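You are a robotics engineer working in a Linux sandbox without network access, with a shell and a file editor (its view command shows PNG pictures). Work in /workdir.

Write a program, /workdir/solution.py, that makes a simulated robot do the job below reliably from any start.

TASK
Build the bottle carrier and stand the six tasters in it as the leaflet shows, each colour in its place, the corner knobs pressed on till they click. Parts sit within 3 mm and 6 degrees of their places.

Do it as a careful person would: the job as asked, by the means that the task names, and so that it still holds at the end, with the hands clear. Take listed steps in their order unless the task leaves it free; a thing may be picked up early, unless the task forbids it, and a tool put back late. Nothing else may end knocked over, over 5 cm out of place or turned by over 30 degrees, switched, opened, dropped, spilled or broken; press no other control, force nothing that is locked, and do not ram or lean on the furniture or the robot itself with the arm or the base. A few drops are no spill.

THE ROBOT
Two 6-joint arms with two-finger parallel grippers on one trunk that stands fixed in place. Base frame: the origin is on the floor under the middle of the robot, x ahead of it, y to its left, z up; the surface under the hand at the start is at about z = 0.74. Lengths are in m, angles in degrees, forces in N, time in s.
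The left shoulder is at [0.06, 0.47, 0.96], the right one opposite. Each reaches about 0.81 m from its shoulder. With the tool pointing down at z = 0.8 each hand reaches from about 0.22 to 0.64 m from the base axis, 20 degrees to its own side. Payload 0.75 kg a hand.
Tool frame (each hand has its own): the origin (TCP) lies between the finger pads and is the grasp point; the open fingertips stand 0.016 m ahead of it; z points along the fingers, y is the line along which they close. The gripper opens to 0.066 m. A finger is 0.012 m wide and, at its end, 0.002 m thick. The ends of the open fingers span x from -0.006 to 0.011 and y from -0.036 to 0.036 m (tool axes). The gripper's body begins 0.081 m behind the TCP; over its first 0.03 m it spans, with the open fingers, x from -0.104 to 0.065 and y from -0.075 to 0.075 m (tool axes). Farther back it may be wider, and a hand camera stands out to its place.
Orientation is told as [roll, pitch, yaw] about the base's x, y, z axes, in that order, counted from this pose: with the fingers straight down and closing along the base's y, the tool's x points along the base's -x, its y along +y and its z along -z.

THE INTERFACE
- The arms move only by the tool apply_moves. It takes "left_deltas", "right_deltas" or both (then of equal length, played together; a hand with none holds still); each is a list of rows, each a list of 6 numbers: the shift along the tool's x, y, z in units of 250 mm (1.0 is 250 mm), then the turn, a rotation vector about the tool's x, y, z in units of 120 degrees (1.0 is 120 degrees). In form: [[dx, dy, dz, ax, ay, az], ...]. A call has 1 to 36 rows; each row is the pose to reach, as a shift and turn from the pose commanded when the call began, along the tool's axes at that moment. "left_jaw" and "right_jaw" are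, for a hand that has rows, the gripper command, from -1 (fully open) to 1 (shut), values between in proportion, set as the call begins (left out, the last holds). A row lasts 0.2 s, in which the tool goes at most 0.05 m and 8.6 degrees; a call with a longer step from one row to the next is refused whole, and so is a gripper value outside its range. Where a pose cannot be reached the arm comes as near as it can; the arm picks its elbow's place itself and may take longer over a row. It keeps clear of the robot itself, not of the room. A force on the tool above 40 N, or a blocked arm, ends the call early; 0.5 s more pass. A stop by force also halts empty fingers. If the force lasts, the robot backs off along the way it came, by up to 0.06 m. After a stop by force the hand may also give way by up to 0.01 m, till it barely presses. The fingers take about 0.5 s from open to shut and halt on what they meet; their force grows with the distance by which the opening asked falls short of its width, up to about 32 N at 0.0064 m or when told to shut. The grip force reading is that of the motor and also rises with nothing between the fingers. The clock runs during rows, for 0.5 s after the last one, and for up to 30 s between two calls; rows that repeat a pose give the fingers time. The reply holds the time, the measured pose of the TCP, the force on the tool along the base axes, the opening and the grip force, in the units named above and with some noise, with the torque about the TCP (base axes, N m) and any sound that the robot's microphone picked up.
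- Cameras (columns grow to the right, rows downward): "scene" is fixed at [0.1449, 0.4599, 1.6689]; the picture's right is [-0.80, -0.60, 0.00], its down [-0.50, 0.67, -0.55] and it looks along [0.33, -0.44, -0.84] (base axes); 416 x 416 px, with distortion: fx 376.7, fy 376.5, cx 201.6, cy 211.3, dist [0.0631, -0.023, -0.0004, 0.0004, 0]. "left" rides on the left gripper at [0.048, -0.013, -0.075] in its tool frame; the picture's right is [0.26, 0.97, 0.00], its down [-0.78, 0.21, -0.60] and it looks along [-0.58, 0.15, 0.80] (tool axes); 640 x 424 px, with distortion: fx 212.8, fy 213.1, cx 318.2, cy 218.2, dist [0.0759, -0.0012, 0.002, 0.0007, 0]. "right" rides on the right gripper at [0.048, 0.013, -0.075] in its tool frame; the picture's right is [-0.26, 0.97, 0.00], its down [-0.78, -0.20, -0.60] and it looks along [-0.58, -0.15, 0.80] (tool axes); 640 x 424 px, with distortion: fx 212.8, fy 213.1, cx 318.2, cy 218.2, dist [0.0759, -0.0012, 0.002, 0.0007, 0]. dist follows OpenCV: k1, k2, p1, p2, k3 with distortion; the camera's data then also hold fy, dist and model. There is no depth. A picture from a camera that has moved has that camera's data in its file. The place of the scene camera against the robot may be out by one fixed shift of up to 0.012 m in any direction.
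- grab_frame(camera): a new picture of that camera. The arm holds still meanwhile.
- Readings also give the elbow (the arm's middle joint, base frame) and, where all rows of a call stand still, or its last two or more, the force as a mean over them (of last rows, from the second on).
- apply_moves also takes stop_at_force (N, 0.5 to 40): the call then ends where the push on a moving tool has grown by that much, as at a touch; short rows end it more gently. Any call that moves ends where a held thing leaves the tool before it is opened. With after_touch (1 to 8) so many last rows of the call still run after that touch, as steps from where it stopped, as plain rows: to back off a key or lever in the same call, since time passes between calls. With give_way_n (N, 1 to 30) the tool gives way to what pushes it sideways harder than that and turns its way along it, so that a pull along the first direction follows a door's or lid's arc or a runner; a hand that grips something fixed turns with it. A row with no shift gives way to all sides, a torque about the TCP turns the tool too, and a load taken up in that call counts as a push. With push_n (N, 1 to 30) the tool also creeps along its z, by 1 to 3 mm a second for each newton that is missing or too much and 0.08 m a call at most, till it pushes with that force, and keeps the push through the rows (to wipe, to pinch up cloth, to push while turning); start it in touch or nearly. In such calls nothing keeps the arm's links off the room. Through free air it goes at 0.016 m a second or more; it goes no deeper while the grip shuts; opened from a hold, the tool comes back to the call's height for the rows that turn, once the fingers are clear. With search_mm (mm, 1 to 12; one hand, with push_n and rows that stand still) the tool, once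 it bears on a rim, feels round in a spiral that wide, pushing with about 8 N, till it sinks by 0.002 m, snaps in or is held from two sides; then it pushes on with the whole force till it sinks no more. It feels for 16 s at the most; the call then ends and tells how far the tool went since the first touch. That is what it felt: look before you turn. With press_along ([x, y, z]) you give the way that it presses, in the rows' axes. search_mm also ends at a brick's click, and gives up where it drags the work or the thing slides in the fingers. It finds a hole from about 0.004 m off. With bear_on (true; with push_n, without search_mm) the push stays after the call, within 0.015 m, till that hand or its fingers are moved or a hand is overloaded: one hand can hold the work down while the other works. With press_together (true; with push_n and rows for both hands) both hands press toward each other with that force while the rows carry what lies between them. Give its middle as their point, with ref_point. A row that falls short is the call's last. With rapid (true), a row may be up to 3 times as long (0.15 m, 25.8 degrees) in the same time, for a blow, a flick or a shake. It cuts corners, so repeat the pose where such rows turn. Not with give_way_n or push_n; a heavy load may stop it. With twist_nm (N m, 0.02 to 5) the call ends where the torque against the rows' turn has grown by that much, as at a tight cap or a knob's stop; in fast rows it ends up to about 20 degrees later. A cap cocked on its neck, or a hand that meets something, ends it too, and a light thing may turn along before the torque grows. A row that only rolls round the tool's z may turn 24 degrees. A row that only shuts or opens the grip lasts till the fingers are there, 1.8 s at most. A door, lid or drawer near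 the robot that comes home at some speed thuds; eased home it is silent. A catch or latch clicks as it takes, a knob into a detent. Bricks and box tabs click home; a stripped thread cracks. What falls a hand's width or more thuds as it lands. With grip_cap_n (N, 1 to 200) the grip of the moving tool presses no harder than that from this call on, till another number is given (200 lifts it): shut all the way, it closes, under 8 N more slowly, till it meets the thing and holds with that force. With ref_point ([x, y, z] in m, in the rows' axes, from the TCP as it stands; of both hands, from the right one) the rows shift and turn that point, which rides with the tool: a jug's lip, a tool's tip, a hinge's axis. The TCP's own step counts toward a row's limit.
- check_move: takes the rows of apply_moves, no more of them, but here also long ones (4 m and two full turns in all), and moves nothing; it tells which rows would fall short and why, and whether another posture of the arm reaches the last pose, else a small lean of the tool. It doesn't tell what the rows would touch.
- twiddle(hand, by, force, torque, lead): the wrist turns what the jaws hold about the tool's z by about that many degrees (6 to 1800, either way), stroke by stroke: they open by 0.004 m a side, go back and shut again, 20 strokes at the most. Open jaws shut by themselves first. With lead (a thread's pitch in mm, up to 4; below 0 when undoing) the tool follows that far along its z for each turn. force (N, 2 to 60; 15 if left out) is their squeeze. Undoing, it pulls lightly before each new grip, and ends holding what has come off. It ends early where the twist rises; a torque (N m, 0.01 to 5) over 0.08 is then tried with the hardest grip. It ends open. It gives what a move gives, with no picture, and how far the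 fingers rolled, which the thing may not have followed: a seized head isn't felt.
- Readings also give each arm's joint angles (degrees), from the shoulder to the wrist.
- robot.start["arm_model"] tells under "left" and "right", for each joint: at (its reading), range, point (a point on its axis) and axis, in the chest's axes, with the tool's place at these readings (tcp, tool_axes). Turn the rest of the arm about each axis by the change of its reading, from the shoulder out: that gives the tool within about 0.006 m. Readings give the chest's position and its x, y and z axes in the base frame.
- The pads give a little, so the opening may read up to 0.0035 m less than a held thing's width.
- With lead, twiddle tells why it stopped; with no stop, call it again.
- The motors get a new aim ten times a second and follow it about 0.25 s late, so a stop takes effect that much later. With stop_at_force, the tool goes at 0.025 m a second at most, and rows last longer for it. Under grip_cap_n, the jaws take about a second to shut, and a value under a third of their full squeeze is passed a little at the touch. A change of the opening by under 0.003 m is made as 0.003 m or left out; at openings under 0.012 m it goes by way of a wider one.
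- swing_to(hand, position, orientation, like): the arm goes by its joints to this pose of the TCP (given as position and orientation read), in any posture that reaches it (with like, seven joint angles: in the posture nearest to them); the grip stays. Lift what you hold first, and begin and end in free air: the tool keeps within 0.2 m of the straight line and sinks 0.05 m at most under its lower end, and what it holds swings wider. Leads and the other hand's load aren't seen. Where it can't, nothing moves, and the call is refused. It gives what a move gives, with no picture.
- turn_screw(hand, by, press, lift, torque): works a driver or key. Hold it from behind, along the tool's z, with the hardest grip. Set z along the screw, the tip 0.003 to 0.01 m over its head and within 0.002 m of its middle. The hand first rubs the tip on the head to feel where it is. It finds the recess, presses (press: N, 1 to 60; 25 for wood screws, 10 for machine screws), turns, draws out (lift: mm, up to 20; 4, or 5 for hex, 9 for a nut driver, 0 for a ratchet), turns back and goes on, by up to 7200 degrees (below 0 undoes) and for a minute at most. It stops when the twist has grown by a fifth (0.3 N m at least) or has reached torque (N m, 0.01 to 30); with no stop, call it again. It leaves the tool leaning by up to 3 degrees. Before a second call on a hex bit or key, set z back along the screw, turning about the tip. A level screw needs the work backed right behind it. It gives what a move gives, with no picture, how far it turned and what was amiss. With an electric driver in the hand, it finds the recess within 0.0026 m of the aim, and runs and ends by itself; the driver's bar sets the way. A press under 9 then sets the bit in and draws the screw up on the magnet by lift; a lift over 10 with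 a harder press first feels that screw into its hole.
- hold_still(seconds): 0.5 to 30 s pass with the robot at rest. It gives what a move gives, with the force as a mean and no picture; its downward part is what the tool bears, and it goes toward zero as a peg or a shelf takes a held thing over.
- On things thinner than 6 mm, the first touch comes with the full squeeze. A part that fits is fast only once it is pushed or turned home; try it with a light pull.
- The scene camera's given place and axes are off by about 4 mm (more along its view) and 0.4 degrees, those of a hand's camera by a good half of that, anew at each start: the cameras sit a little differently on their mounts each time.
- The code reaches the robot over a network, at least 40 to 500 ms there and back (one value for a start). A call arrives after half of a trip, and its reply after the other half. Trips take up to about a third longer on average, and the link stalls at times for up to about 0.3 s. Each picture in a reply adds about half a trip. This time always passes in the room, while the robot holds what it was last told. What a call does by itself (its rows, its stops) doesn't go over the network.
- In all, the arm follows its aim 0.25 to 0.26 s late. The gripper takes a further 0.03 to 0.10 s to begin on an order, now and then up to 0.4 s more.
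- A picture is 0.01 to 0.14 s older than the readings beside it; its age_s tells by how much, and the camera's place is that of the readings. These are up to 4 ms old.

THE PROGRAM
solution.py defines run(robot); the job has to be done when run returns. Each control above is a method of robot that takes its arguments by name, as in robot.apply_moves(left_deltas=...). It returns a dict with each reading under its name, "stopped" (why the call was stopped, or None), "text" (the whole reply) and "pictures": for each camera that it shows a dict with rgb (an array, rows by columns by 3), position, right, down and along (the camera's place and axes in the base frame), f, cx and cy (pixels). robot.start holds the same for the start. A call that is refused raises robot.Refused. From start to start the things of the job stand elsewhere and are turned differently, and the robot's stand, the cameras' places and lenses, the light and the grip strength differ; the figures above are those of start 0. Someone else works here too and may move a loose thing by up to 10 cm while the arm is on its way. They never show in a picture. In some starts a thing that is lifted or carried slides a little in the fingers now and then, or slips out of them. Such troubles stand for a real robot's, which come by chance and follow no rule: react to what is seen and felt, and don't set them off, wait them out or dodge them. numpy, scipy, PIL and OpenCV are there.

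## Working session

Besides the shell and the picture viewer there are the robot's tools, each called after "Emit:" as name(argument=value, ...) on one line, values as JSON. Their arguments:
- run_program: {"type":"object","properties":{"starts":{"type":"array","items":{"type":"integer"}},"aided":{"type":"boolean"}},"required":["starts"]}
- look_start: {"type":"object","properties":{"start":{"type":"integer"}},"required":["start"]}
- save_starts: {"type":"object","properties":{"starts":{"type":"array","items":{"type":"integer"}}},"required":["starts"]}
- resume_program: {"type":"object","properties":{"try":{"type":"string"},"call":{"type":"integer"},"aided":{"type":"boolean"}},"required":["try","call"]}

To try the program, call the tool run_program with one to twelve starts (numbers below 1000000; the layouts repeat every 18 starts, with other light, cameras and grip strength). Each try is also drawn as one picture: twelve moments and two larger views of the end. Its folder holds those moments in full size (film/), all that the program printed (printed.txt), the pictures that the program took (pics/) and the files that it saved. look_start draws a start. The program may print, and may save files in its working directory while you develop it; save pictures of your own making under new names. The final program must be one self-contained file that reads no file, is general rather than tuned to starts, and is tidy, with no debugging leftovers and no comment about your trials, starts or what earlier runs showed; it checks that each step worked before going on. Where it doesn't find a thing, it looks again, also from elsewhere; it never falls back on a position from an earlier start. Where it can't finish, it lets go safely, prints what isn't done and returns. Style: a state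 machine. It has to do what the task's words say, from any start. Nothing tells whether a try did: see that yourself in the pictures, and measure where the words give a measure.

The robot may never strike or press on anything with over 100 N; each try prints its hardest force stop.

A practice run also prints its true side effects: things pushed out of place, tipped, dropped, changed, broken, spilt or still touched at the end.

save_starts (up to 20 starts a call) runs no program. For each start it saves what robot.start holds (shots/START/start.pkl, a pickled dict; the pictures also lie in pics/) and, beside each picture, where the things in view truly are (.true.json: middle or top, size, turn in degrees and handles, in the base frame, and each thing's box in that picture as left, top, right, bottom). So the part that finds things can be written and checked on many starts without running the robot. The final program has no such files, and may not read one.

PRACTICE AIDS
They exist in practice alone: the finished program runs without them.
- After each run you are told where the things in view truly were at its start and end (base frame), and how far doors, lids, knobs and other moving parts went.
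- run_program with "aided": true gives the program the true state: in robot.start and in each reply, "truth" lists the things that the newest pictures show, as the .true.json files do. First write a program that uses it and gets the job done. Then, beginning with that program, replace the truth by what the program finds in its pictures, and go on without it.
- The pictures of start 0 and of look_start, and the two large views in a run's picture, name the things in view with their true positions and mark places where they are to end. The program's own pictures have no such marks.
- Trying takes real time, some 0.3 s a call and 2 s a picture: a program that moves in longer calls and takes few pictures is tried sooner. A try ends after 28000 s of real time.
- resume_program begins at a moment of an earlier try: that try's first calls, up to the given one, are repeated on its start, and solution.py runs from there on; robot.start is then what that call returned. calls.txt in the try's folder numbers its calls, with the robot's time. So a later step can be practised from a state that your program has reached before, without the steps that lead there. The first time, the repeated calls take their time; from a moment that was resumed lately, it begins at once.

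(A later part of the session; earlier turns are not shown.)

```bash
cd /workdir/dev; cat src/80_job.py | sed -n 1,340p
```

```text
# ---------------------------------------------------------------- the job

# Points of the table to look at, as (x, y, yaw of the hand in degrees).
SURVEY = {"left": [(0.35, 0.33, 0), (0.56, 0.33, 0), (0.48, 0.36, -90), (0.50, 0.14, -90), (0.55, 0.10, -10),
                   (0.34, 0.10, -10)],
          "right": [(0.31, -0.32, 0), (0.47, -0.32, 0), (0.62, -0.32, 0), (0.56, -0.37, 90), (0.38, -0.37, 70),
                    (0.47, -0.20, 90), (0.56, -0.06, 100), (0.61, -0.14, 10), (0.46, -0.10, 10), (0.31, -0.10, 10),
                    (0.40, -0.12, -80)]}
# Views of the base that exercise the wrist, as (distance, yaw from outward, lean, sway), the last three in degrees.
GAUGING = [(0.20, 0, 0, 0), (0.16, 75, 0, 15), (0.17, 145, 10, 0), (0.14, 20, 30, -15), (0.16, -75, 0, -15),
           (0.14, -130, 10, 10)]
# Views that show the base even if it has been moved.
SEEKING = [(0.20, 60, 0, 0), (0.20, 0, 10, 0)]
# Slanting views, which show how high a part sits.
CHECKING = [(0.13, 30, 25, -25), (0.13, -30, 25, 25)]
MOST_TROUBLES, MOST_LEGS = 14, 70


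class Job:
    """The state machine: each state is a method that returns the next one."""

    def __init__(self, robot):
        self.left, self.right = self.arms = [Arm(robot, "left"), Arm(robot, "right")]
        self.calibration, self.scene = Calibration(self.arms), Scene()
        self.views, self.base_placed, self.unclicked = {}, False, 0
        self.surveys = self.vain_surveys = self.drags = self.legs = self.troubles = self.attempts = 0
        self.leg = self.goal = self.offset = self.in_hand = self.watcher = None
        # The state that a thing which has been let go in its place still has to pass.
        self.pending = None

    def step(self, state):
        """Runs one state and returns the next."""
        try:
            return state()
        except Exception as trouble:
            print(f"{state.__name__}: {trouble}")
            self.troubles += 1
            if state == self.finish:
                return None
            return self.recover if self.troubles < MOST_TROUBLES + 3 else self.finish

    @property
    def giving_up(self):
        return self.troubles >= MOST_TROUBLES or self.legs > MOST_LEGS

    # ---- looking

    def park(self, arm):
        if distance(arm.tool(), arm.parking) > 0.02:
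            arm.travel(arm.parking)

    def other(self, arm):
        return self.left if arm is self.right else self.right

    def use(self, arm):
        """Takes the other arm out of the way."""
        self.watcher = None
        self.park(self.other(arm))
        return arm

    def pictures(self, arm, poses):
        shots = []
        for pose in poses:
            if pose is not None:
                self.use(arm).travel(pose)
                shots.append(arm.picture())
        return shots

    def look_round(self, arm, point, views):
        outward = np.arctan2(*(point - arm.shoulder)[1::-1])
        return self.pictures(arm, [arm.viewpoint(point, away, outward + yaw * DEG, lean * DEG, sway * DEG)
                                   for away, yaw, lean, sway in views])

    def gauge(self, arm, shots=()):
        """Calibrates the arm on the base, with some close views and the given pictures."""
        calibration, earlier = self.calibration, list(self.calibration.sightings)
        close = self.look_round(arm, calibration.base[:3, 3] + 0.03 * UP, GAUGING)
        for shot in close:
            found = fit_base_loosely(shot, [calibration.base])
            if found.score > 0.75 and found.count > 150 and upright(found.pose):
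                calibration.see_base(shot, found)
                calibration.update()
        calibration.sightings = list(earlier)
        for shot in [*close, *shots]:
            found = fit(BASE, calibration.base, [shot], spread(4, 1), (5, 3, 2, 2))
            if found.score > 0.75 and found.count > 150:
                calibration.see_base(shot, found)
        calibration.update()
        self.scene.base.put(calibration.base)
        if len(calibration.sightings) < len(earlier) + 2:
            raise Trouble(f"the {arm.side} camera doesn't show the base clearly")
        return close

    def fit_carrier(self, shots, doubt=spread((8, 8, 0.7), (0.2, 0.2, 3)), finder=None):
        """The base with what is in it, near where it should be unless another finder is given."""
        scene, base = self.scene, self.scene.base
        unsure = self.thing if self.holding or self.pending else None
        shape, others = scene.laden(base, unsure), scene.others(base, unsure, *scene.load_of(base))
        if unsure:
            others.append((unsure.shape, self.arm.tool() @ self.in_hand if self.holding else unsure.pose))
        return finder(shape, base.pose, shots, others) if finder else refit(shape, base.pose, shots, doubt, others, 0.65)

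    def find_carrier(self, shots):
        """Corrects the base's pose by the pictures."""
        found = self.fit_carrier(shots)
        if found.score < (0.42 if distance(found.pose, self.scene.base.pose) < 2 * MM else 0.5):
            raise Trouble("the base isn't where it was")
        self.scene.base.put(found.pose)
        return found

    def seek_carrier(self, arm):
        """Finds the base from above, also where it has been moved; returns the last picture."""
        base = self.scene.base
        shots = self.look_round(arm, base.pose[:3, 3] + 0.04 * UP, SEEKING)
        near = self.fit_carrier(shots)
        elsewhere = self.fit_carrier(shots, finder=find_moved) if near.score < 0.62 else near
        if elsewhere.score > max(near.score + 0.08, 0.5):
            base.put(elsewhere.pose)
            self.base_placed = bool(self.scene.load_of(base))
            shots = self.look_round(arm, base.pose[:3, 3] + 0.04 * UP, SEEKING)
        self.find_carrier(shots)
        return shots[-1]

    def align(self, shot):
        """Sets a picture's camera right by the base in it; tells whether that shows clearly."""
        found = self.fit_carrier([shot], spread(3, 0.7))
        if found.score > 0.5:
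            shot.correction = self.scene.base.pose @ inverse(found.pose)
        return found.score > 0.5

    def find_again(self, thing, shots):
        """Corrects the pose of a thing that should be about where it was."""
        scene, doubt = self.scene, spread((6, 6, 2 if upright(thing.pose) else 6), (3, 3, 0.01))
        if thing.bearer is scene.rack:
            scene.rack.put(refit(scene.laden(scene.rack), scene.rack.pose, shots, spread((8, 8, 1), (0.3, 0.3, 2))).pose)
            doubt = spread((3, 0.7, 0.4), (2, 0.3, 0.7))
        elif thing.bearer is scene.base:
            self.find_carrier(shots)
            doubt = spread(0.6, (0.5, 0.5, 0.01))
        elif thing.shape in BOARDS:
            doubt = spread((4, 4, 0.4), (0.5, 0.3, 3))
        found = refit(thing.shape, thing.pose, shots, doubt, scene.others(thing), 0.6)
        if found.score < 0.45 or found.count < 20:
            raise Trouble(f"the {thing.name} isn't where it was")
        thing.put(found.pose, thing.bearer)
        return found

    def find_slab(self, slab, shots, seek):
        """Finds the rack or the tray; once known, it counts as moved only where the pictures clearly say so."""
        if slab.pose is None:
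            found = seek()
            if found.score < 0.55:
                raise Trouble(f"the {slab.name} doesn't show")
        else:
            shape = self.scene.laden(slab)
            found = fit(shape, slab.pose, clearest(shots, shape, slab.pose, 6), spread((3, 3, 1), 0.3))
            elsewhere = seek() if found.score < 0.55 else found
            if elsewhere.score > max(found.score + 0.2, 0.6) and distance(elsewhere.pose, slab.pose) < 0.13:
                found = elsewhere
        slab.put(found.pose)

    def find_in_hand(self, shots, margin):
        found = fit_held(self.thing.shape, self.in_hand, shots, self.scene.others(self.thing), margin)
        self.in_hand = found.pose
        return found

    def observe(self, margin=0.12):
        """Looks at the held thing and at the base under it; tells whether the thing has moved in the fingers."""
        if not self.gripping:
            raise Trouble(f"the {self.thing.name} has left the fingers")
        shots, before = [self.arm.picture()], self.in_hand
        self.find_carrier(shots)
        if self.watcher:
            side = self.watcher.picture()
            side.screens = [(hand_bulk(self.leg.grip.width), self.arm.tool())]
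            if self.align(side):
                shots, margin = shots + [side], 0.03
        self.find_in_hand(shots, margin)
        ends = np.array([[-1, 0, -1], [1, 0, -1]]) * self.thing.shape.half
        return np.linalg.norm(carry(self.in_hand, ends) - carry(before, ends), axis=1).max() > 2.5 * MM

    # ---- the thing being moved, and its place

    @property
    def thing(self):
        return self.leg.thing

    @property
    def arm(self):
        return self.leg.arm

    @property
    def holding(self):
        return self.in_hand is not None

    @property
    def gripping(self):
        """Whether the fingers stand as far apart as the thing is wide."""
        return max(self.leg.grip.width - 4 * MM, 1.5 * MM) < self.arm.opening < self.leg.grip.width + 2 * MM

    @property
    def fitting(self):
        return fitting_of(self.thing.shape)

    @property
    def foot(self):
        """The middle of the held thing's underside, in the tool frame."""
        return self.in_hand @ shift(z=-self.thing.shape.half[Z])

    @property
    def seat(self):
        """The held thing's pose in its place."""
        return self.scene.base.pose @ self.goal

    @property
    def entry(self):
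        """The held thing's pose as it meets the mouth of its place."""
        return self.seat @ shift(z=self.fitting.rim + self.thing.shape.half[Z] - self.goal[Z, 3]) @ self.offset

    @property
    def entered(self):
        """Whether both ends of the held thing are in the mouth of its place."""
        miss = gap(self.entry, self.arm.tool() @ self.in_hand)
        return np.hypot(*miss[:2]) < 8 * MM and abs(miss[5]) < 10 * DEG and self.height_over(self.entry).max() < -3 * MM

    @property
    def well_held(self):
        """Whether the thing can go to its place as it now sits in the fingers."""
        tools = np.array([self.inspection, self.entry @ inverse(self.in_hand), self.seat @ inverse(self.in_hand)])
        slid = gap(self.leg.grip.hold @ PAD, inverse(self.in_hand) @ PAD)
        return self.arm.leeway(tools, POSSIBLE).min() > 3 * DEG and slid[Z] > -11 * MM and abs(slid[4]) < 18 * DEG

    @property
    def inspection(self):
        """A tool pose near the entry at which the held thing shows against the plain floor of the base."""
        aside = 0.022 if self.thing.shape in BOARDS else 0
        return self.arm.raised(self.entry @ shift(aside) @ inverse(self.in_hand), self.fitting.lift + 8 * MM)

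    def height_over(self, pose):
        """How much higher than at the pose the two ends of the held thing's underside are."""
        half = self.thing.shape.half
        ends = np.array([[-half[X], 0, -half[Z]], [half[X], 0, -half[Z]]])
        return carry(inverse(pose) @ self.arm.tool() @ self.in_hand, ends)[:, Z] + half[Z]

    def follow_leg(self, leg):
        self.leg, self.legs = leg, self.legs + 1
        self.goal, self.offset = inverse(self.scene.base.pose) @ leg.end, np.eye(4)

    def plan_on(self, grip):
        """Finds a new way for the thing that is held in this grip; returns the state that begins it."""
        arm, thing, scene = self.arm, self.thing, self.scene
        thing.put(arm.tool() @ self.in_hand)
        rests, arms = scene.rests(thing), [arm, self.other(arm)]
        goals = scene.goals_for(thing) if self.base_placed and not self.giving_up else []
        leg = (thing.shape in BOARDS and scene.route(arms, thing, goals, (), grip) or scene.route(arms, thing, goals, rests, grip)
               or scene.route(arms, thing, [(pose, None) for pose in rests], (), grip))
        if not leg:
            raise Trouble(f"there is no way on with the {thing.name}")
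        self.follow_leg(leg)
        return self.bring if leg.place else self.set_down

    def try_again(self, complaint):
        """Counts a failed attempt, and shifts the next one a little in case the pictures mislead."""
        self.attempts += 1
        if self.attempts % 9 == 0:
            raise Trouble(complaint)
        self.offset = shift(*CHANCE.uniform(-1, 1, 2) * min(self.attempts - 1, 5) * 0.3 * MM)
        return self.inspect

    def grasp(self):
        """Shuts the fingers, and tells whether the thing is between them."""
        self.arm.jaws(0)
        return self.gripping

    def take_up(self, in_hand):
        """From now on the thing is held, at this pose in the tool frame."""
        self.in_hand, self.arm.load, self.arm.clicked = in_hand, [carry(in_hand, self.thing.shape.skin)], False
        self.thing.put(self.thing.pose)

    def let_go(self):
        self.in_hand, self.arm.load = None, []
        self.arm.jaws(opening_for(self.leg.grip))

    def withdraw(self, arm):
        """Lifts the empty hand clear of everything and opens it."""
        arm.follow(arm.way_up(arm.tool(), 0.012), learn=False)
        arm.jaws(OPEN)

    # ---- states: getting ready

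    def start(self):
        for arm in self.arms:
            arm.swing(arm.solve(arm.parking))
        return self.survey

    def survey(self):
        """Takes pictures of the whole table, from other places each time."""
        for arm in self.arms:
            spots = SURVEY[arm.side] + CHANCE.uniform(-1, 1, (len(SURVEY[arm.side]), 3)) * (0.03, 0.03, 30) * bool(self.surveys)
            self.views[arm] = self.pictures(arm, [arm.viewpoint(np.array([x, y, TABLE]), 0.25, yaw * DEG)
                                                  for x, y, yaw in spots])
        self.surveys += 1
        return self.take_stock if self.scene.load_of(self.scene.base) else self.calibrate

    def calibrate(self):
        """Finds the bare base, and lets both arms learn their errors on it."""
        calibration, shots = self.calibration, self.views[self.left]
        for arm in self.arms:
            if arm not in calibration.fingers:
                calibration.see_fingers(self.views[arm])
        base = find_base(shots)
        for guess in slab_guesses(shots, BASE, ("base",)):
            if base is None:
                base = find_base(self.look_round(self.left, guess[:3, 3], GAUGING[::3]))
        if base is None:
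            raise Trouble("the base doesn't show")
        calibration.new_spot(base)
        for arm in self.arms:
            self.views[arm] += self.gauge(arm, self.views[arm])
        self.base_placed = False
        return self.take_stock

    def take_stock(self):
        """Finds all the things in the pictures of the last survey."""
        scene, left, right = self.scene, self.views[self.left], self.views[self.right]
        scene.outline = table_outline(left + right)
        self.find_slab(scene.rack, left, lambda: find_rack(left, scene.laden(scene.rack)))
        self.find_slab(scene.tray, right, lambda: find_tray(right, [(RACK, scene.rack.pose), (BASE, scene.base.pose)]))
        if scene.load_of(scene.base):
            self.seek_carrier(self.left)
        for thing in [thing for thing in scene.loose if thing.shape not in BOARDS]:
            views = open_views(left + right, thing.shape, thing.pose, scene.others(thing, scene.tray), 4)
            found = fit(thing.shape, thing.pose, views, spread(3, (3, 3, 0.01)), others=scene.others(thing))
            if found.score < 0.55 or thing.shape is BOTTLE and colour_of(found.pose, views) != thing.name:
                scene.things.remove(thing)
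        for shots in (right, right + left):
            scene.things += [Thing(colour_of(bottle.pose, shots), bottle.pose)
                             for bottle in find_bottles(shots, scene.others(), scene.lacking(BOTTLE))]
```

```bash
cd /workdir/dev; cat src/80_job.py | sed -n 341,660p
```

```text
            scene.things += [Thing("knob", knob.pose)
                             for knob in find_knobs(shots, scene.others(), scene.outline, scene.lacking(KNOB))]
        for thing in scene.loose:
            if not thing.bearer:
                scene.set_free(thing, thing.pose)
        complete = sorted(thing.name for thing in scene.loose) == sorted(place.name for place in scene.vacant)
        self.vain_surveys = 0 if complete else self.vain_surveys + 1
        return self.survey if 0 < self.vain_surveys < 3 else self.choose

    def place_base(self):
        """Draws the base by a post to where both arms can work on it; first takes things out of its way."""
        scene = self.scene
        path, blocking = scene.base_path(self.left, self.right)
        leg = scene.way_aside(self.arms, blocking, [(BASE, pose) for pose in path[::3]])
        if leg:
            self.follow_leg(leg)
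            return self.pick
        if len(path) == 1 or self.drags > 3:
            if (scene.base.pose[:3, 3] - self.right.shoulder) @ scene.base.pose[:3, Y] < 0:
                scene.base.put(scene.base.pose @ turn(Z, np.pi))
            self.base_placed = True
            return self.choose
        arm, hold = scene.drag_hold(self.arms, path)
        self.use(arm).jaws(DRAG_OPENING)
        arm.travel(shift(z=0.035) @ scene.base.pose @ hold)
        self.find_carrier([arm.picture()])
        arm.line(scene.base.pose @ hold, pace=0.01)
        if not 0.016 < arm.jaws(0) < 0.022:
            raise Trouble("the fingers missed the base's post")
        self.drags += 1
        arm.follow(arm.solve(path @ hold))
        self.calibration.new_spot(arm.tool() @ inverse(hold))
        arm.jaws(DRAG_OPENING)
        self.withdraw(arm)
        for arm in self.arms[::-1]:
            self.gauge(arm)
        return self.place_base

    # ---- states: moving one thing

    def choose(self):
        """Picks the next thing, where it goes and how it gets there."""
        if self.giving_up or not (self.pending or self.scene.vacant):
            return self.finish
        if self.pending:
            return self.pending
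        if not self.base_placed:
            return self.place_base
        self.follow_leg(self.scene.next_leg(self.arms))
        self.attempts = 0
        return self.pick

    def pick(self):
        arm, thing, grip = self.use(self.arm), self.thing, self.leg.grip
        hold = inverse(thing.pose) @ self.leg.start @ grip.hold
        arm.jaws(opening_for(grip))
        arm.travel(arm.raised(thing.pose @ hold, 0.07))
        shots = [arm.picture()]
        self.find_again(thing, shots)
        arm.line(arm.raised(thing.pose @ hold, 0.028))
        shots.append(arm.picture())
        self.find_again(thing, shots[1:])
        self.find_again(thing, shots)
        if thing.shape is BOTTLE and colour_of(thing.pose, shots) not in (thing.name, None):
            raise Trouble(f"this is no {thing.name}")
        if thing.shape is KNOB and right_side_up(thing.pose, shots) < -0.9:
            thing.put(thing.pose @ DOWN)
            return self.choose
        self.scene.failed.append(thing.pose @ hold)
        for higher in (0, 2.5 * MM) if thing.bearer is self.scene.rack else (0,):
            arm.settle(shift(z=higher) @ thing.pose @ hold, 1.2 * MM)
            if self.grasp():
                break
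            arm.jaws(opening_for(grip))
        else:
            raise Trouble(f"the fingers missed the {thing.name}")
        self.scene.failed.pop()
        self.take_up(between_pads(inverse(arm.tool()) @ thing.pose @ hold @ inverse(grip.hold)))
        if self.leg.place and self.entered:
            return self.lower
        arm.line(arm.raised(arm.tool(), 0.02), pace=0.01)
        return self.bring if self.leg.place else self.set_down

    def set_down(self):
        """Sets the thing down on a free spot."""
        arm, thing, end = self.use(self.arm), self.thing, self.leg.end
        arm.travel(arm.raised(end @ inverse(self.in_hand), 0.025))
        self.find_in_hand([arm.picture()], 0.03)
        arm.line(shift(z=-1.5 * MM) @ end @ inverse(self.in_hand), pace=0.005, learn=False)
        self.let_go()
        thing.put(end)
        self.withdraw(arm)
        shots = self.look_round(arm, end[:3, 3], CHECKING + GAUGING[3:4])
        if thing.shape is KNOB:
            thing.put(fit_knob(end[:3, 3], shots, self.scene.others(thing)).pose)
        self.find_again(thing, shots)
        self.scene.set_free(thing, thing.pose)
        return self.choose

    def bring(self):
        """Carries the thing to above its place; the other arm comes to watch a tall thing from the side."""
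        self.use(self.arm).travel(self.inspection)
        if self.thing.shape is not KNOB:
            tools = [self.inspection, shift(z=0.04) @ self.inspection, self.seat @ inverse(self.in_hand)]
            hands = [(hand_bulk(self.leg.grip.width), tool) for tool in tools]
            lookout = self.scene.lookout(self.other(self.arm), self.seat, hands)
            if lookout is not None:
                self.watcher = self.other(self.arm)
                self.watcher.travel(lookout)
        return self.inspect

    def inspect(self):
        """Lifts the thing out of its place, levelled lest it jam, and measures how it sits in the fingers."""
        arm = self.arm
        if self.entered and self.well_held:
            arm.line(self.entry @ shift(z=self.height_over(self.entry).max() + MM) @ inverse(self.in_hand), learn=False)
        rise = self.fitting.lift + 8 * MM - self.height_over(self.entry).mean()
        if rise > 6 * MM:
            arm.line(shift(z=rise) @ arm.tool(), learn=False)
        if self.well_held:
            if distance(arm.tool(), self.inspection) > 6 * MM:
                arm.line(self.inspection)
            self.observe(-1)
        if self.well_held:
            return self.insert if self.thing.shape is BOTTLE else self.aim
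        return self.regrip if self.thing.shape in BOARDS else self.reroute

    def aim(self):
        """Poises the thing over the mouth of its place."""
        arm, fitting = self.arm, self.fitting
        for _ in range(4):
            arm.take_aim(self.entry @ inverse(self.in_hand), self.foot, fitting.tolerance, fitting.lift)
            if self.observe():
                return self.try_again(f"the {self.thing.name} keeps moving in the fingers")
            if arm.poised(self.entry @ inverse(self.in_hand), self.foot, 1.7 * fitting.tolerance):
                break
        return self.dip

    def dip(self):
        """Sets the thing into the mouth of its place, and makes sure that no end sits up on the rim."""
        arm = self.arm
        arm.dip(self.height_over(self.entry).mean() + 10 * MM, self.foot)
        self.observe(0.06)
        if self.entered and self.thing.shape is KNOB:
            return self.lower
        if self.entered:
            arm.line(self.entry @ shift(z=-22 * MM) @ inverse(self.in_hand), pace=0.004, learn=False)
            self.observe()
            if self.height_over(self.entry).max() < -12 * MM:
                return self.lower
        return self.try_again(f"the {self.thing.name} doesn't enter its place")

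    def insert(self):
        """Lowers a bottle part of the way into its cell, in which it has play."""
        self.arm.sink(self.entry @ shift(z=-22 * MM) @ inverse(self.in_hand), self.foot)
        moved = self.observe()
        if moved or not self.entered or self.height_over(self.entry).max() > -15 * MM:
            return self.try_again(f"the {self.thing.name} doesn't enter its place")
        self.watcher = None
        return self.lower

    def lower(self):
        """Lets the thing down till it stands on its seat; takes it up a little and down again where it catches."""
        arm, fitting, loose = self.arm, self.fitting, self.thing.shape is BOTTLE
        for count in range(5):
            height = self.height_over(self.seat).max()
            if count or loose and height < 10 * MM:
                arm.line(shift(z=height + (15 if loose else 5) * MM) @ self.seat @ inverse(self.in_hand), learn=False)
                self.observe(0.2)
            for beyond in (1.5 * MM, 3.5 * MM):
                goal = shift(z=-beyond) @ self.seat @ inverse(self.in_hand)
                arm.sink(goal, self.foot) if loose else arm.line(goal, pace=0.004, learn=False)
                if self.height_over(self.seat).mean() < fitting.proud + (1.5 if loose else 0.3) * MM:
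                    break
            self.observe(0.2)
            heights = self.height_over(self.seat)
            centred = not loose or np.hypot(*gap(self.seat, arm.tool() @ self.foot)[:2]) < (1.1 + 0.3 * count) * MM
            if centred and heights.mean() < fitting.drop and heights.max() < fitting.drop + 3 * MM:
                self.let_go()
                self.thing.put(self.seat, self.scene.base, self.leg.place)
                self.thing.placings += 1
                self.pending = self.press if self.thing.shape is KNOB else self.check
                return self.pending
        return self.try_again(f"the {self.thing.name} doesn't go down")

    def press(self):
        """Presses the knob with the shut fingertips, harder and harder till it clicks."""
        arm, knob = self.use(self.arm), self.thing
        turned = (knob.pose @ self.leg.grip.hold)[:3, :3]
        tip = shift((4.75 - 3 * np.sign(turned[Z, X]) * (abs(turned[Z, X]) > 0.1)) * MM, 0, 15.5 * MM)

        def over_knob(height):
            return frame(turned, knob.pose[:3, 3] + (KNOB.half[Z] + MM + height) * UP) @ inverse(tip)

        for _ in range(3):
            if arm.clicked:
                break
            if distance(arm.tool(), over_knob(0)) > 0.04:
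                arm.travel(over_knob(0.02))
            arm.line(shift(z=(over_knob(9 * MM) @ tip - arm.tool() @ tip)[Z, 3]) @ arm.tool(), pace=0.01, learn=False)
            arm.jaws(0)
            found = self.fit_carrier([arm.picture()])
            if found.score > 0.5:
                self.scene.base.put(found.pose)
            arm.settle(over_knob(5 * MM), 1.5 * MM)
            arm.line(over_knob(-1.5 * MM), pace=0.004, learn=False)
            joints = arm.joints
            for force in range(10, 31, 4):
                arm.press(joints, -force * UP, tip)
                if arm.clicked or distance(arm.tool() @ tip, over_knob(0) @ tip) > 9 * MM:
                    break
            arm.press(joints, 0 * UP, tip)
        self.pending = self.check
        return self.check

    def check(self):
        """Looks whether the thing sits where it belongs; if not, it counts as loose again."""
        arm, thing, scene = self.use(self.arm), self.thing, self.scene
        self.withdraw(arm)
        shots = self.look_round(arm, thing.pose[:3, 3], CHECKING)
        self.find_carrier(shots)
        for shot in shots:
            self.align(shot)
        found = find_seated(thing.shape, thing.pose, shots, scene.others(thing))
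        miss, self.pending = gap(thing.pose, found.pose), None
        if found.score < 0.38 and not arm.clicked:
            thing.put(thing.pose)
            raise Trouble(f"the {thing.name} doesn't show in its place")
        off_centre = thing.shape is BOTTLE and np.hypot(*miss[:2]) > (1.4 + 0.3 * thing.placings) * MM
        if (off_centre or miss[Z] > 2.5 * MM or np.linalg.norm(miss[3:]) > 5 * DEG) and not arm.clicked:
            thing.put(found.pose, scene.base)
        elif thing.shape is KNOB and not arm.clicked:
            self.unclicked += 1
        return self.choose

    # ---- states: after trouble, and at the end

    def recover(self):
        """Gets the hands clear; goes on with a thing that is still held, or else looks at everything anew."""
        if self.holding and not self.grasp():
            self.let_go()
        if self.holding:
            return self.reroute
        for arm in self.arms:
            arm.jaws(min(arm.opening + 10 * MM, OPEN))
            self.withdraw(arm)
            arm.swing(arm.joints)
        if self.leg and self.thing in self.scene.loose and not self.thing.bearer and self.thing.shape not in BOARDS:
            self.scene.things.remove(self.thing)
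        return self.finish if self.giving_up else self.survey

    def reroute(self):
        """Looks for the base again, and plans anew for the held thing as it now sits in the fingers."""
        arm = self.use(self.arm)
        arm.follow(arm.way_up(arm.tool(), 0.012), learn=False)
        shot = arm.picture() if self.giving_up else self.seek_carrier(arm)
        if self.thing.shape in BOARDS:
            return self.regrip
        self.find_in_hand([shot], 0.03)
        return self.plan_on(Grip(inverse(self.in_hand), self.leg.grip.width, 0))

    def regrip(self):
        """Stands the held board down so that it comes level, and takes a new grip without leaving it."""
        arm, thing, grip = self.use(self.arm), self.thing, self.leg.grip
        tool = self.scene.stand(arm, thing, grip)
        if tool is None:
            return self.plan_on(Grip(inverse(self.in_hand), grip.width, 0))
        level = inverse(shift(*(inverse(self.in_hand) @ PAD - grip.hold @ PAD)[:3, 3]) @ grip.hold)
        standing = tool @ inverse(grip.hold) @ inverse(level)
        arm.load = [carry(self.in_hand, thing.shape.skin)]
        arm.travel(arm.raised(standing, TABLE + 0.035 - carry(standing, arm.load[0])[:, Z].min()))
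        arm.line(shift(z=-2 * MM) @ standing, pace=0.004, learn=False)
        thing.put(shift(z=max(arm.tool()[Z, 3] - standing[Z, 3], 0)) @ standing @ level)
        arm.jaws(grip.width + 7 * MM)
        arm.settle(thing.pose @ grip.hold, 1.5 * MM)
        if not self.grasp():
            raise Trouble(f"the fingers missed the {thing.name}")
        self.take_up(between_pads(inverse(arm.tool()) @ thing.pose))
        arm.line(arm.raised(arm.tool(), 0.02), pace=0.01)
        return self.plan_on(grip)

    def finish(self):
        """Tells what isn't done, lets go of anything that is still held and takes the hands clear."""
        for place in self.scene.vacant:
            print(f"not done: the {place.name} of step {place.step}")
        if self.pending:
            print(f"not done: making sure of the last {self.thing.name}")
        if self.unclicked:
            print(f"not done: {self.unclicked} of the knobs didn't click")
        if self.holding:
            self.arm.touch_down()
            self.let_go()
        for arm in self.arms:
            self.park(arm)
        return None


def run(robot):
    job = Job(robot)
    state = job.start
    while state:
        state = job.step(state)
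```

```bash
cd /workdir/dev; cat src/40_arm.py; cat util.py
```

```text
# ---------------------------------------------------------------- the arms

UPPER_ARM, FOREARM, HAND, BEND = np.hypot(0.3, 0.06), 0.3, 0.1997, np.arctan2(0.06, 0.3)
# The joints' ranges: those that plans keep to, and those that no move may leave.
PLANNED = np.array([[-120, -70, 27, -150, 14, -168], [120, 65, 160, 150, 120, 168]]) * DEG
POSSIBLE = np.array([[-170, -100, 14, -172, 4, -174], [170, 70, 172, 172, 125, 174]]) * DEG
STIFFNESS = np.array([87, 258, 240, 45, 94, 17])
OPEN, REACH, OVERHEAD = 0.066, 0.598, TABLE + 0.135
# How far joint offsets, the shoulder's place and the camera's seat may be from what the readings assume.
ERROR_DOUBT = np.r_[np.array([0.7, 0.5, 0.5, 2.5, 2.5, 2.5]) * DEG, np.array([8, 3, 3]) * MM, spread(2.5, 0.25)]


class Arm:
    """One arm: its kinematics, the errors of its readings, and moves that allow for sag and friction."""

    def __init__(self, robot, side):
        self.robot, self.side = robot, side
        self.sign = 1 if side == "left" else -1
        self.shoulder = np.array([0.06, 0.47 * self.sign, 0.96])
        self.seat = shift(47.7 * MM, -12.6 * MM * self.sign, -75.1 * MM) \
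            @ turn(Z, (90.04 - 14.82 * self.sign) * DEG) @ turn(X, -36.62 * DEG)
        self.parking = shift(0.24, self.shoulder[Y], 1.04) @ DOWN
        self.errors = np.zeros(15)
        self.sag_error, self.lag_error, self.drift = np.zeros(6), np.zeros(6), np.zeros(3)
        self.camera_offsets, self.highlights = [], [np.percentile(robot.start["pictures"][side]["rgb"], 90)]
        self.aim, self.load, self.clicked = None, [], False
        self.note(robot.start)

    # ---- kinematics

    def forward(self, joints):
        waist, shoulder, elbow, twist, pitch, roll = np.moveaxis(joints, -1, 0)
        return (shift(*self.shoulder) @ turn(Z, waist) @ turn(Y, shoulder + BEND) @ shift(z=UPPER_ARM)
                @ turn(Y, elbow - BEND) @ shift(z=FOREARM) @ turn(Z, twist) @ turn(Y, pitch) @ turn(Z, roll)
                @ shift(z=HAND))

    def backward(self, pose):
        x, y, z = np.moveaxis(pose[..., :3, 3] - HAND * pose[..., :3, 2] - self.shoulder, -1, 0)
        bend = np.arccos(np.clip((x * x + y * y + z * z - UPPER_ARM ** 2 - FOREARM ** 2)
                                 / (2 * UPPER_ARM * FOREARM), -1, 1))
        waist = np.arctan2(y, x)
        lean = np.arctan2(np.hypot(x, y), z) - np.arctan2(FOREARM * np.sin(bend), UPPER_ARM + FOREARM * np.cos(bend))
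        rest = inverse(turn(Z, waist) @ turn(Y, lean + bend)) @ pose
        return np.stack([waist, lean - BEND, bend + BEND, np.arctan2(rest[..., 1, 2], rest[..., 0, 2]),
                         np.arccos(np.clip(rest[..., 2, 2], -1, 1)), np.arctan2(rest[..., 2, 1], -rest[..., 2, 0])], -1)

    def tool(self, joints=None):
        """Where the tool truly is at these joint readings."""
        return shift(*self.errors[6:9]) @ self.forward((self.joints if joints is None else joints) + self.errors[:6])

    @property
    def mount(self):
        return self.seat @ motion(self.errors[9:])

    def camera(self, joints):
        return self.tool(joints) @ self.mount

    def solve(self, pose):
        """The joint readings at which the tool is truly at the pose."""
        return self.backward(shift(*-self.errors[6:9]) @ pose) - self.errors[:6]

    def leeway(self, pose, limits=PLANNED):
        """How far the joints stay from their limits at the pose; below 0 it is out of reach."""
        joints = self.solve(pose)
        return np.minimum(joints - limits[0], limits[1] - joints).min(-1)

    def stretch(self, pose):
        """The way from the shoulder to the wrist at the pose."""
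        return pose[..., :3, 3] - HAND * pose[..., :3, 2] - self.shoulder - self.errors[6:9]

    def raised(self, pose, heights):
        """The pose lifted by the heights, and drawn in where the arm is too short for that."""
        poses = shift(z=heights) @ pose
        way = self.stretch(poses)
        most = np.maximum(REACH, np.linalg.norm(self.stretch(pose), axis=-1)) ** 2 - way[..., Z] ** 2
        keep = np.minimum(np.sqrt(np.maximum(most, 0)) / np.hypot(way[..., X], way[..., Y]), 1)
        return shift((keep - 1) * way[..., X], (keep - 1) * way[..., Y]) @ poses

    def viewpoint(self, point, away, yaw, lean=0, sway=0):
        """A tool pose above everything that points at the point; no farther away or more aslant than it has to be."""
        outward = np.arctan2(*(point - self.shoulder)[1::-1])
        roll = np.clip((yaw - outward + np.pi) % (2 * np.pi) - np.pi, -150 * DEG, 150 * DEG)
        leans, aways = (grid.ravel() for grid in np.meshgrid(np.linspace(lean, 60 * DEG, 25), away + np.arange(12) / 100))
        poses = (shift(*point) @ turn(Z, outward) @ turn(Y, -leans) @ turn(X, sway) @ turn(Z, roll) @ DOWN
                 @ shift(z=-aways))
        able = (self.leeway(poses) > 3 * DEG) & (carry(poses, self.points)[..., Z].min(-1) > OVERHEAD - 0.01)
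        return poses[able.argmax()] if able.any() else None

    def sag(self, joints):
        """How far the joints hang beyond their aim, and how far friction lets them trail it."""
        reach = UPPER_ARM * np.sin(joints[1] + BEND) + FOREARM * np.sin(joints[1] + joints[2])
        lever = (turn(Y, joints[1] + joints[2]) @ turn(Z, joints[3]) @ turn(Y, joints[4]))[0, 2]
        return (np.array([0, 2.3 * reach, 0.4, 0, 0.37 * lever, 0]) * DEG + self.sag_error,
                np.array([0.24, 1.5 * reach, 0.33, 0.1, 0.1, 0.27]) * DEG + self.lag_error)

    # ---- readings and pictures

    def listen(self, reply):
        sounds = [line for line in reply.get("text", "").splitlines() if line.startswith("heard")]
        self.clicked |= any("snap" in sound or "click" in sound for sound in sounds)
        return reply

    def note(self, reply):
        self.reply = self.listen(reply)
        turned = Rotation.from_euler("xyz", reply[self.side + "_orientation"], degrees=True).as_matrix()
        self.read = frame(turned, reply[self.side + "_position"]) @ DOWN
        self.joints = self.backward(self.read)
        self.opening = reply[self.side + "_gripper_width"]

    @property
    def gain(self):
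        """By how much this camera's pictures are brightened."""
        return float(np.clip(205 / np.median(self.highlights), 1, 4))

    def picture(self):
        picture = self.listen(self.robot.grab_frame(camera=self.side))["pictures"][self.side]
        self.highlights.append(np.percentile(picture["rgb"], 90))
        axes = Rotation.from_matrix(np.transpose([picture["right"], picture["down"], picture["along"]]))
        read = frame(axes.as_matrix(), picture["position"]) @ inverse(self.seat)
        self.camera_offsets.append(self.read[:3, 3] - read[:3, 3])
        return Shot(self, picture, self.backward(shift(*np.median(self.camera_offsets, axis=0)) @ read))

    # ---- moves

    def swing(self, joints):
        """Goes to the joints in one sweep, which also tells the motors' aim again."""
        self.aim = joints - self.sag(joints)[0]
        pose = self.forward(self.aim)
        angles = Rotation.from_matrix((pose @ DOWN)[:3, :3]).as_euler("xyz", degrees=True)
        posture = np.insert(joints / DEG * [-self.sign, 1, 1, -self.sign, 1, -self.sign], 2, 0)
        self.note(self.robot.swing_to(hand=self.side, position=pose[:3, 3].tolist(),
                                      orientation=angles.tolist(), like=posture.tolist()))

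    def send(self, aims, slack=spread(35, 9)):
        """Gives the motors these aims, one row or more for each; slack is how far the tool may stay from them."""
        path = np.array([self.aim, *aims])
        while True:
            steps = gap(self.forward(path[:-1]), self.forward(path[1:])) / spread(48, 8.3)
            long = np.flatnonzero(np.linalg.norm(steps.reshape(-1, 2, 3), axis=2).max(1) > 1)
            if not len(long):
                break
            path = np.insert(path, long + 1, (path[long] + path[long + 1]) / 2, axis=0)
        for first in range(1, len(path), 36):
            part = path[first:first + 36]
            rows = gap(self.forward(self.aim), self.forward(part)) / spread(250, 120)
            self.note(self.robot.apply_moves(**{self.side + "_deltas": rows.tolist()}))
            self.aim = part[-1]
            short = np.abs(gap(self.forward(self.aim + self.sag(self.aim)[0]), self.read) / slack).max() > 1
            if self.reply["stopped"] or short:
                self.aim = self.joints
                raise Trouble(f"the {self.side} arm didn't get there: {self.reply['stopped'] or 'it fell short'}")

    def follow(self, path, learn=True):
        """Goes through the joint readings of the path, then centres the aims in the friction band."""
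        aims, last, way = [], self.joints, np.zeros(6)
        for joints in path:
            moving = np.abs(joints - last) > 0.02 * DEG
            way, last = np.where(moving, np.sign(joints - last), way), np.where(moving, joints, last)
            sag, lag = self.sag(joints)
            aims.append(np.where(way, joints - sag + way * lag, self.aim))
        self.send(aims + 2 * aims[-1:] + [aims[-1] - way * lag])
        if learn:
            miss = np.clip(self.joints - path[-1], -0.5 * DEG, 0.5 * DEG)
            self.sag_error += 0.15 * miss * np.abs(way)
            self.lag_error -= 0.07 * miss * way

    def line(self, goal, pace=0.02, learn=True):
        """Moves the tool straight to the goal, by pace in each row."""
        start = self.tool()
        step = gap(start, goal)
        count = int(max(np.linalg.norm(step[:3]), np.linalg.norm(step[3:]) * 0.2) / pace) + 1
        poses = start @ motion(np.outer(np.arange(1, count + 1) / count, step))
        if self.leeway(poses, POSSIBLE).min() < 0:
            raise Trouble(f"the {self.side} arm can't reach along the line")
        self.follow(self.solve(poses), learn)

    def settle(self, goal, tolerance):
        """Moves straight to the goal, and again while the pads are farther from it than the tolerance."""
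        for count in range(4):
            self.line(goal, pace=0.012)
            miss = distance(self.tool() @ PAD, goal @ PAD)
            if miss > (9 if count else 15) * MM:
                raise Trouble(f"something is in the {self.side} hand's way")
            if miss < tolerance:
                return

    def sink(self, goal, point):
        """Goes down to the goal in short moves, each of which allows for how a point of the tool missed before."""
        rise = (self.tool() - goal)[Z, 3]
        for height in np.linspace(rise, 0, int(abs(rise) / 0.011) + 2)[1:]:
            pose = shift(z=height) @ goal
            self.line(shift(*-self.drift) @ pose, pace=0.004, learn=False)
            if height:
                self.drift = np.clip(self.drift + 0.4 * ((self.tool() - pose) @ point)[:3, 3], -4 * MM, 4 * MM)

    @property
    def points(self):
        """Points all over the hand and what it holds, in the tool frame."""
        return np.vstack([hand_points(OPEN), *self.load])

    def way_up(self, pose, pace=0.025):
        """Joint readings that take the hand from the pose to above everything."""
        height = max(OVERHEAD - carry(pose, self.points)[:, Z].min(), 0)
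        return self.solve(self.raised(pose, np.linspace(0, height, int(height / pace) + 2)))

    def way_to(self, goal):
        """Joint readings that take the hand up, over everything and down to the goal."""
        up, down = self.way_up(self.tool()), self.way_up(goal)[::-1]
        count = int(np.abs((down[0] - up[-1]) * [2, 2, 1.6, 1, 1, 0.9]).max() / (6 * DEG)) + 3
        across = up[-1] + np.outer(0.5 - 0.5 * np.cos(np.linspace(0, np.pi, count)), down[0] - up[-1])[1:-1]
        for _ in range(3):
            lowest = carry(self.tool(across), self.points)[..., Z].min(-1)
            across[:, 1] -= np.maximum(OVERHEAD - lowest, 0) / 0.5
        return np.vstack([up[1:], across, down])

    def travel(self, goal):
        self.follow(self.way_to(goal))

    def jaws(self, opening):
        """Opens the fingers to a width or, with 0, grips; returns the opening reached."""
        command = {self.side + "_deltas": [[0] * 6] * 3, self.side + "_jaw": float(1 - 2 * min(opening / OPEN, 1))}
        self.note(self.robot.apply_moves(**command))
        return self.opening

    def touch_down(self):
        """Lowers the hand till it, or what it holds, touches something."""
        depth = carry(self.tool(), self.points)[:, Z].min() - TABLE + 5 * MM
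        start = self.forward(self.aim)
        rows = gap(start, shift(z=-np.linspace(0, depth, 21)[1:]) @ start) / spread(250, 120)
        self.note(self.robot.apply_moves(stop_at_force=8, **{self.side + "_deltas": rows.tolist()}))
        self.aim = self.joints

    def crossing(self, entry, point):
        """How the joints' errors show at a point of the tool, once the shoulder has dipped it to the entry's height.

        Returns the joints at the entry pose, how the point rises with each, and its six errors for each.
        """
        target = self.solve(entry)
        slopes = gap(self.tool(target) @ point, self.tool(target + 1e-4 * np.eye(6)) @ point) / 1e-4
        rise = slopes[:, :3] @ (entry @ point)[Z, :3]
        return target, rise, slopes - np.outer(rise / rise[1], slopes[1])

    def poised(self, entry, point, tolerance):
        target, _, slopes = self.crossing(entry, point)
        return np.linalg.norm((self.joints - target) @ slopes / tolerance) < 1

    def take_aim(self, entry, point, tolerance, lift):
        """Poises the tool over the entry pose, so that a dip of the shoulder alone takes the point through it.

        Only the waist turns smoothly; the other joints move in small jumps, so they are drawn back and set anew
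        till they happen to stop well. tolerance is the error allowed in each of the point's six axes.
        """
        target, rise, slopes = self.crossing(entry, point)
        slopes, joint_axes = slopes / tolerance, np.eye(6)
        above = target + joint_axes[1] * lift / rise[1]
        if np.abs(self.joints - above).max() > 0.6 * DEG:
            self.follow([above + joint_axes[1] * 4 * MM / rise[1], above], learn=False)
        for count in range(12):
            miss = (self.joints - target) @ slopes
            if np.linalg.norm(miss) < 1 + count / 24:
                return
            cures = []
            for joint in (0, 2, 3, 4, 5):
                free = sorted({0, joint})
                step = np.linalg.lstsq(slopes[free].T, -miss, rcond=None)[0] @ joint_axes[free]
                cures.append((np.linalg.norm(miss + step @ slopes) + 0.45 * (joint > 0), joint, step))
            _, joint, step = min(cures, key=lambda cure: cure[0])
            back = joint_axes[joint] * np.sign(rise[joint]) * CHANCE.uniform(0.7, 1.3) * DEG * (joint > 0)
            self.follow([self.joints + step + back, self.joints + step], learn=False)

    def dip(self, depth, point):
        """Lowers a point of the tool by the shoulder alone."""
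        rise = self.crossing(self.tool(), point)[1][1]
        self.follow(self.joints - np.outer(np.linspace(0, depth, 6)[1:] / rise, np.eye(6)[1]), learn=False)

    def press(self, joints, force, point):
        """Has a point of the tool, which bears on something at these joints, push with a force given in the base frame."""
        places = (self.tool(joints + 1e-4 * np.vstack([np.zeros(6), np.eye(6)])) @ point)[:, :3, 3]
        torques = (places[1:] - places[0]) @ force / 1e-4
        sag, lag = self.sag(joints)
        aim = joints - sag + torques / STIFFNESS + np.clip(torques / STIFFNESS, -lag, lag)
        self.send([*np.linspace(self.aim, aim, 5)[1:], aim], slack=np.inf)
import sys,pickle,glob,json,time; sys.path.insert(0,'/workdir/dev')
from lib import *; from plot import *
np.set_printoptions(precision=2,suppress=True,linewidth=200)
U=np.array([1e3]*3+[57.296]*3)
class Fake:
    def __init__(s,r): s.start=r
    def grab_frame(s,camera): return {'pictures':{camera:s.pic}}
def arms(st=0):
    f=Fake(pickle.load(open(f'/workdir/shots/{st}/start.pkl','rb'))); return {h:Arm(f,h) for h in('left','right')}
def shot(arm,r,pic):
    arm.note(r); arm.robot.pic=pic; return arm.picture()
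def view(s,items=(),z=1,flip=True,gam=.8,mask=False,others=(),crop=None):
    im=np.ascontiguousarray(s.rgb[...,::-1]); im=(255*(im/255.)**gam).astype(np.uint8)
    if mask: im[~s.free]=im[~s.free]//2+np.array([0,0,90],np.uint8)
    im=cv2.resize(im,None,fx=z,fy=z,interpolation=cv2.INTER_CUBIC); P=[]
    for k,(shape,pose) in enumerate(items):
        px=s.contour(shape,pose,[o for o in others if o[1] is not pose])[1]; P.append(px)
        for p in px: cv2.circle(im,tuple(np.round(((p+.5)*z-.5)*16).astype(int)),12,[(255,0,0),(255,0,255),(0,160,0),(255,200,0)][k%4],-1,cv2.LINE_AA,4)
    if crop is not None:
        P=np.vstack(P); c=(P.min(0)+P.max(0))/2*z if len(P) else (320*z,212*z); im=cv2.getRectSubPix(im,crop,tuple(map(float,c)))
    return np.ascontiguousarray(im[::-1,::-1]) if flip else im
def save(ims,n=2): cv2.imwrite('/workdir/v/a.png',grid(ims,n))
CAL0={'left':np.r_[np.radians([-0.64,0.17,-0.11,2.21,0.64,-2.31]),np.array([-.76,-1.06,-.45,-1.17,-1.05,-3.96])/1e3,0,0,0],'right':np.r_[np.radians([.29,.11,-.25,-.68,-1.47,.84]),np.array([-5.2,-.3,-1.4,0,.4,2.1])/1e3,0,0,0]}
def classes(s):
    im=np.zeros(s.rgb.shape,np.uint8)+40
    for n,c in dict(table=(200,200,200),dark=(255,0,0),base=(0,110,220),red=(0,0,255),yellow=(0,255,255),green=(0,200,0)).items(): im[s.colours[n]>.5]=c
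    im[~s.free]=0
    return np.ascontiguousarray(im[::-1,::-1])
def rundir(n,st=None):
    ds=sorted(glob.glob('/workdir/runs/*'))
    if n in(None,'-'): n=int(ds[-1].split('/')[-1][:3])
    return [d for d in ds if int(d.split('/')[-1][:3])==int(n) and (st is None or d.endswith(f'start{st}'))][0]
class Run:
    def __init__(s,n=None,st=None,final=True):
        s.d=rundir(n,st); s.log=pickle.load(open(s.d+'/log.pkl','rb')); s.arms=arms(0); s.final=final
        s.files=[f for f in sorted(glob.glob(s.d+'/pics/*.png'),key=lambda f:int(f.split('/')[-1].split('_')[0])) if '/000_' not in f and 'scene' not in f][-len(s.log['shots']):]
        for h,e in s.log.get('errors',{}).items(): s.arms[h].errors=e
        for h in s.arms: s.arms[h].highlights=[np.percentile(cv2.imread(f),90) for f in [f for f in s.files if h in f][:9]] or [205]
    def __len__(s): return len(s.log['shots'])
    def __getitem__(s,i):
        h,q,w,e,t=s.log['shots'][i]; f=s.files[i]; p=json.load(open(f[:-3]+'json')); p['rgb']=np.ascontiguousarray(cv2.imread(f)[...,::-1]); a=s.arms[h]
        if not s.final: a=copy(a); a.errors=e
        a.opening=w; sh=Shot(a,p,q); sh.number=i; return sh
    def of(s,h): return [s[i] for i in range(len(s)) if s.log['shots'][i][0]==h]
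def truth(st):
    o={}
    for f in glob.glob(f'/workdir/shots/{st%18}/pics/*.true.json'):
        for t in json.load(open(f))['things']: o[(t['name'],tuple(t['centre']))]=t
    return list(o.values())
def raw(f,arm):
    p=json.load(open(f[:-3]+'json')); p['rgb']=np.ascontiguousarray(cv2.imread(f)[...,::-1])
    R=Rotation.from_matrix(np.transpose([p['right'],p['down'],p['along']])).as_matrix()
    return Shot(arm,p,arm.backward(frame(R,p['position'])@inverse(arm.seat)))
SURV={st:(15 if st==5 else 16 if st<10 else 17) for st in range(18)}
def world(st):
    W=pickle.load(open(f'/workdir/dev/w{st}.pkl','rb')); A=arms(0)
    for h in A: A[h].errors=W['errors'][h]
    S=Scene(); S.outline=W['outline']; S.base.put(W['base']); S.rack.put(W['rack']); S.tray.put(W['tray'])
    S.things+=[Thing(c+' bottle',p) for c,p in W['bottles']]+[Thing('knob',p) for p in W['knobs']]
    return S,A['left'],A['right']
def topview(S,extra=(),k=900):
    im=np.full((int(.6*k),int(1.05*k),3),255,np.uint8); f=lambda p:np.c_[(.56-p[:,1])*k,(.8-p[:,0])*k].astype(np.int32)
    cv2.polylines(im,[f(S.outline)],True,(150,150,150))
    C=dict(red=(0,0,255),yellow=(0,200,255),green=(0,170,0),knob=(0,0,0),base=(0,100,200))
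    for t in S.things: cv2.polylines(im,[cv2.convexHull(f(carry(t.pose,t.shape.skin)))],True,C.get(t.name.split()[0],(160,120,60)))
    for sh,p in extra: cv2.polylines(im,[cv2.convexHull(f(carry(p,sh.skin)))],True,(255,0,255))
    return im
def job_at(R,call=None,state=None):
    m=[m for m in R.log['marks'] if (call is None or m[0]==call) and (state is None or m[1]==state)][-1]
    return unpack(m[3])[0]
```

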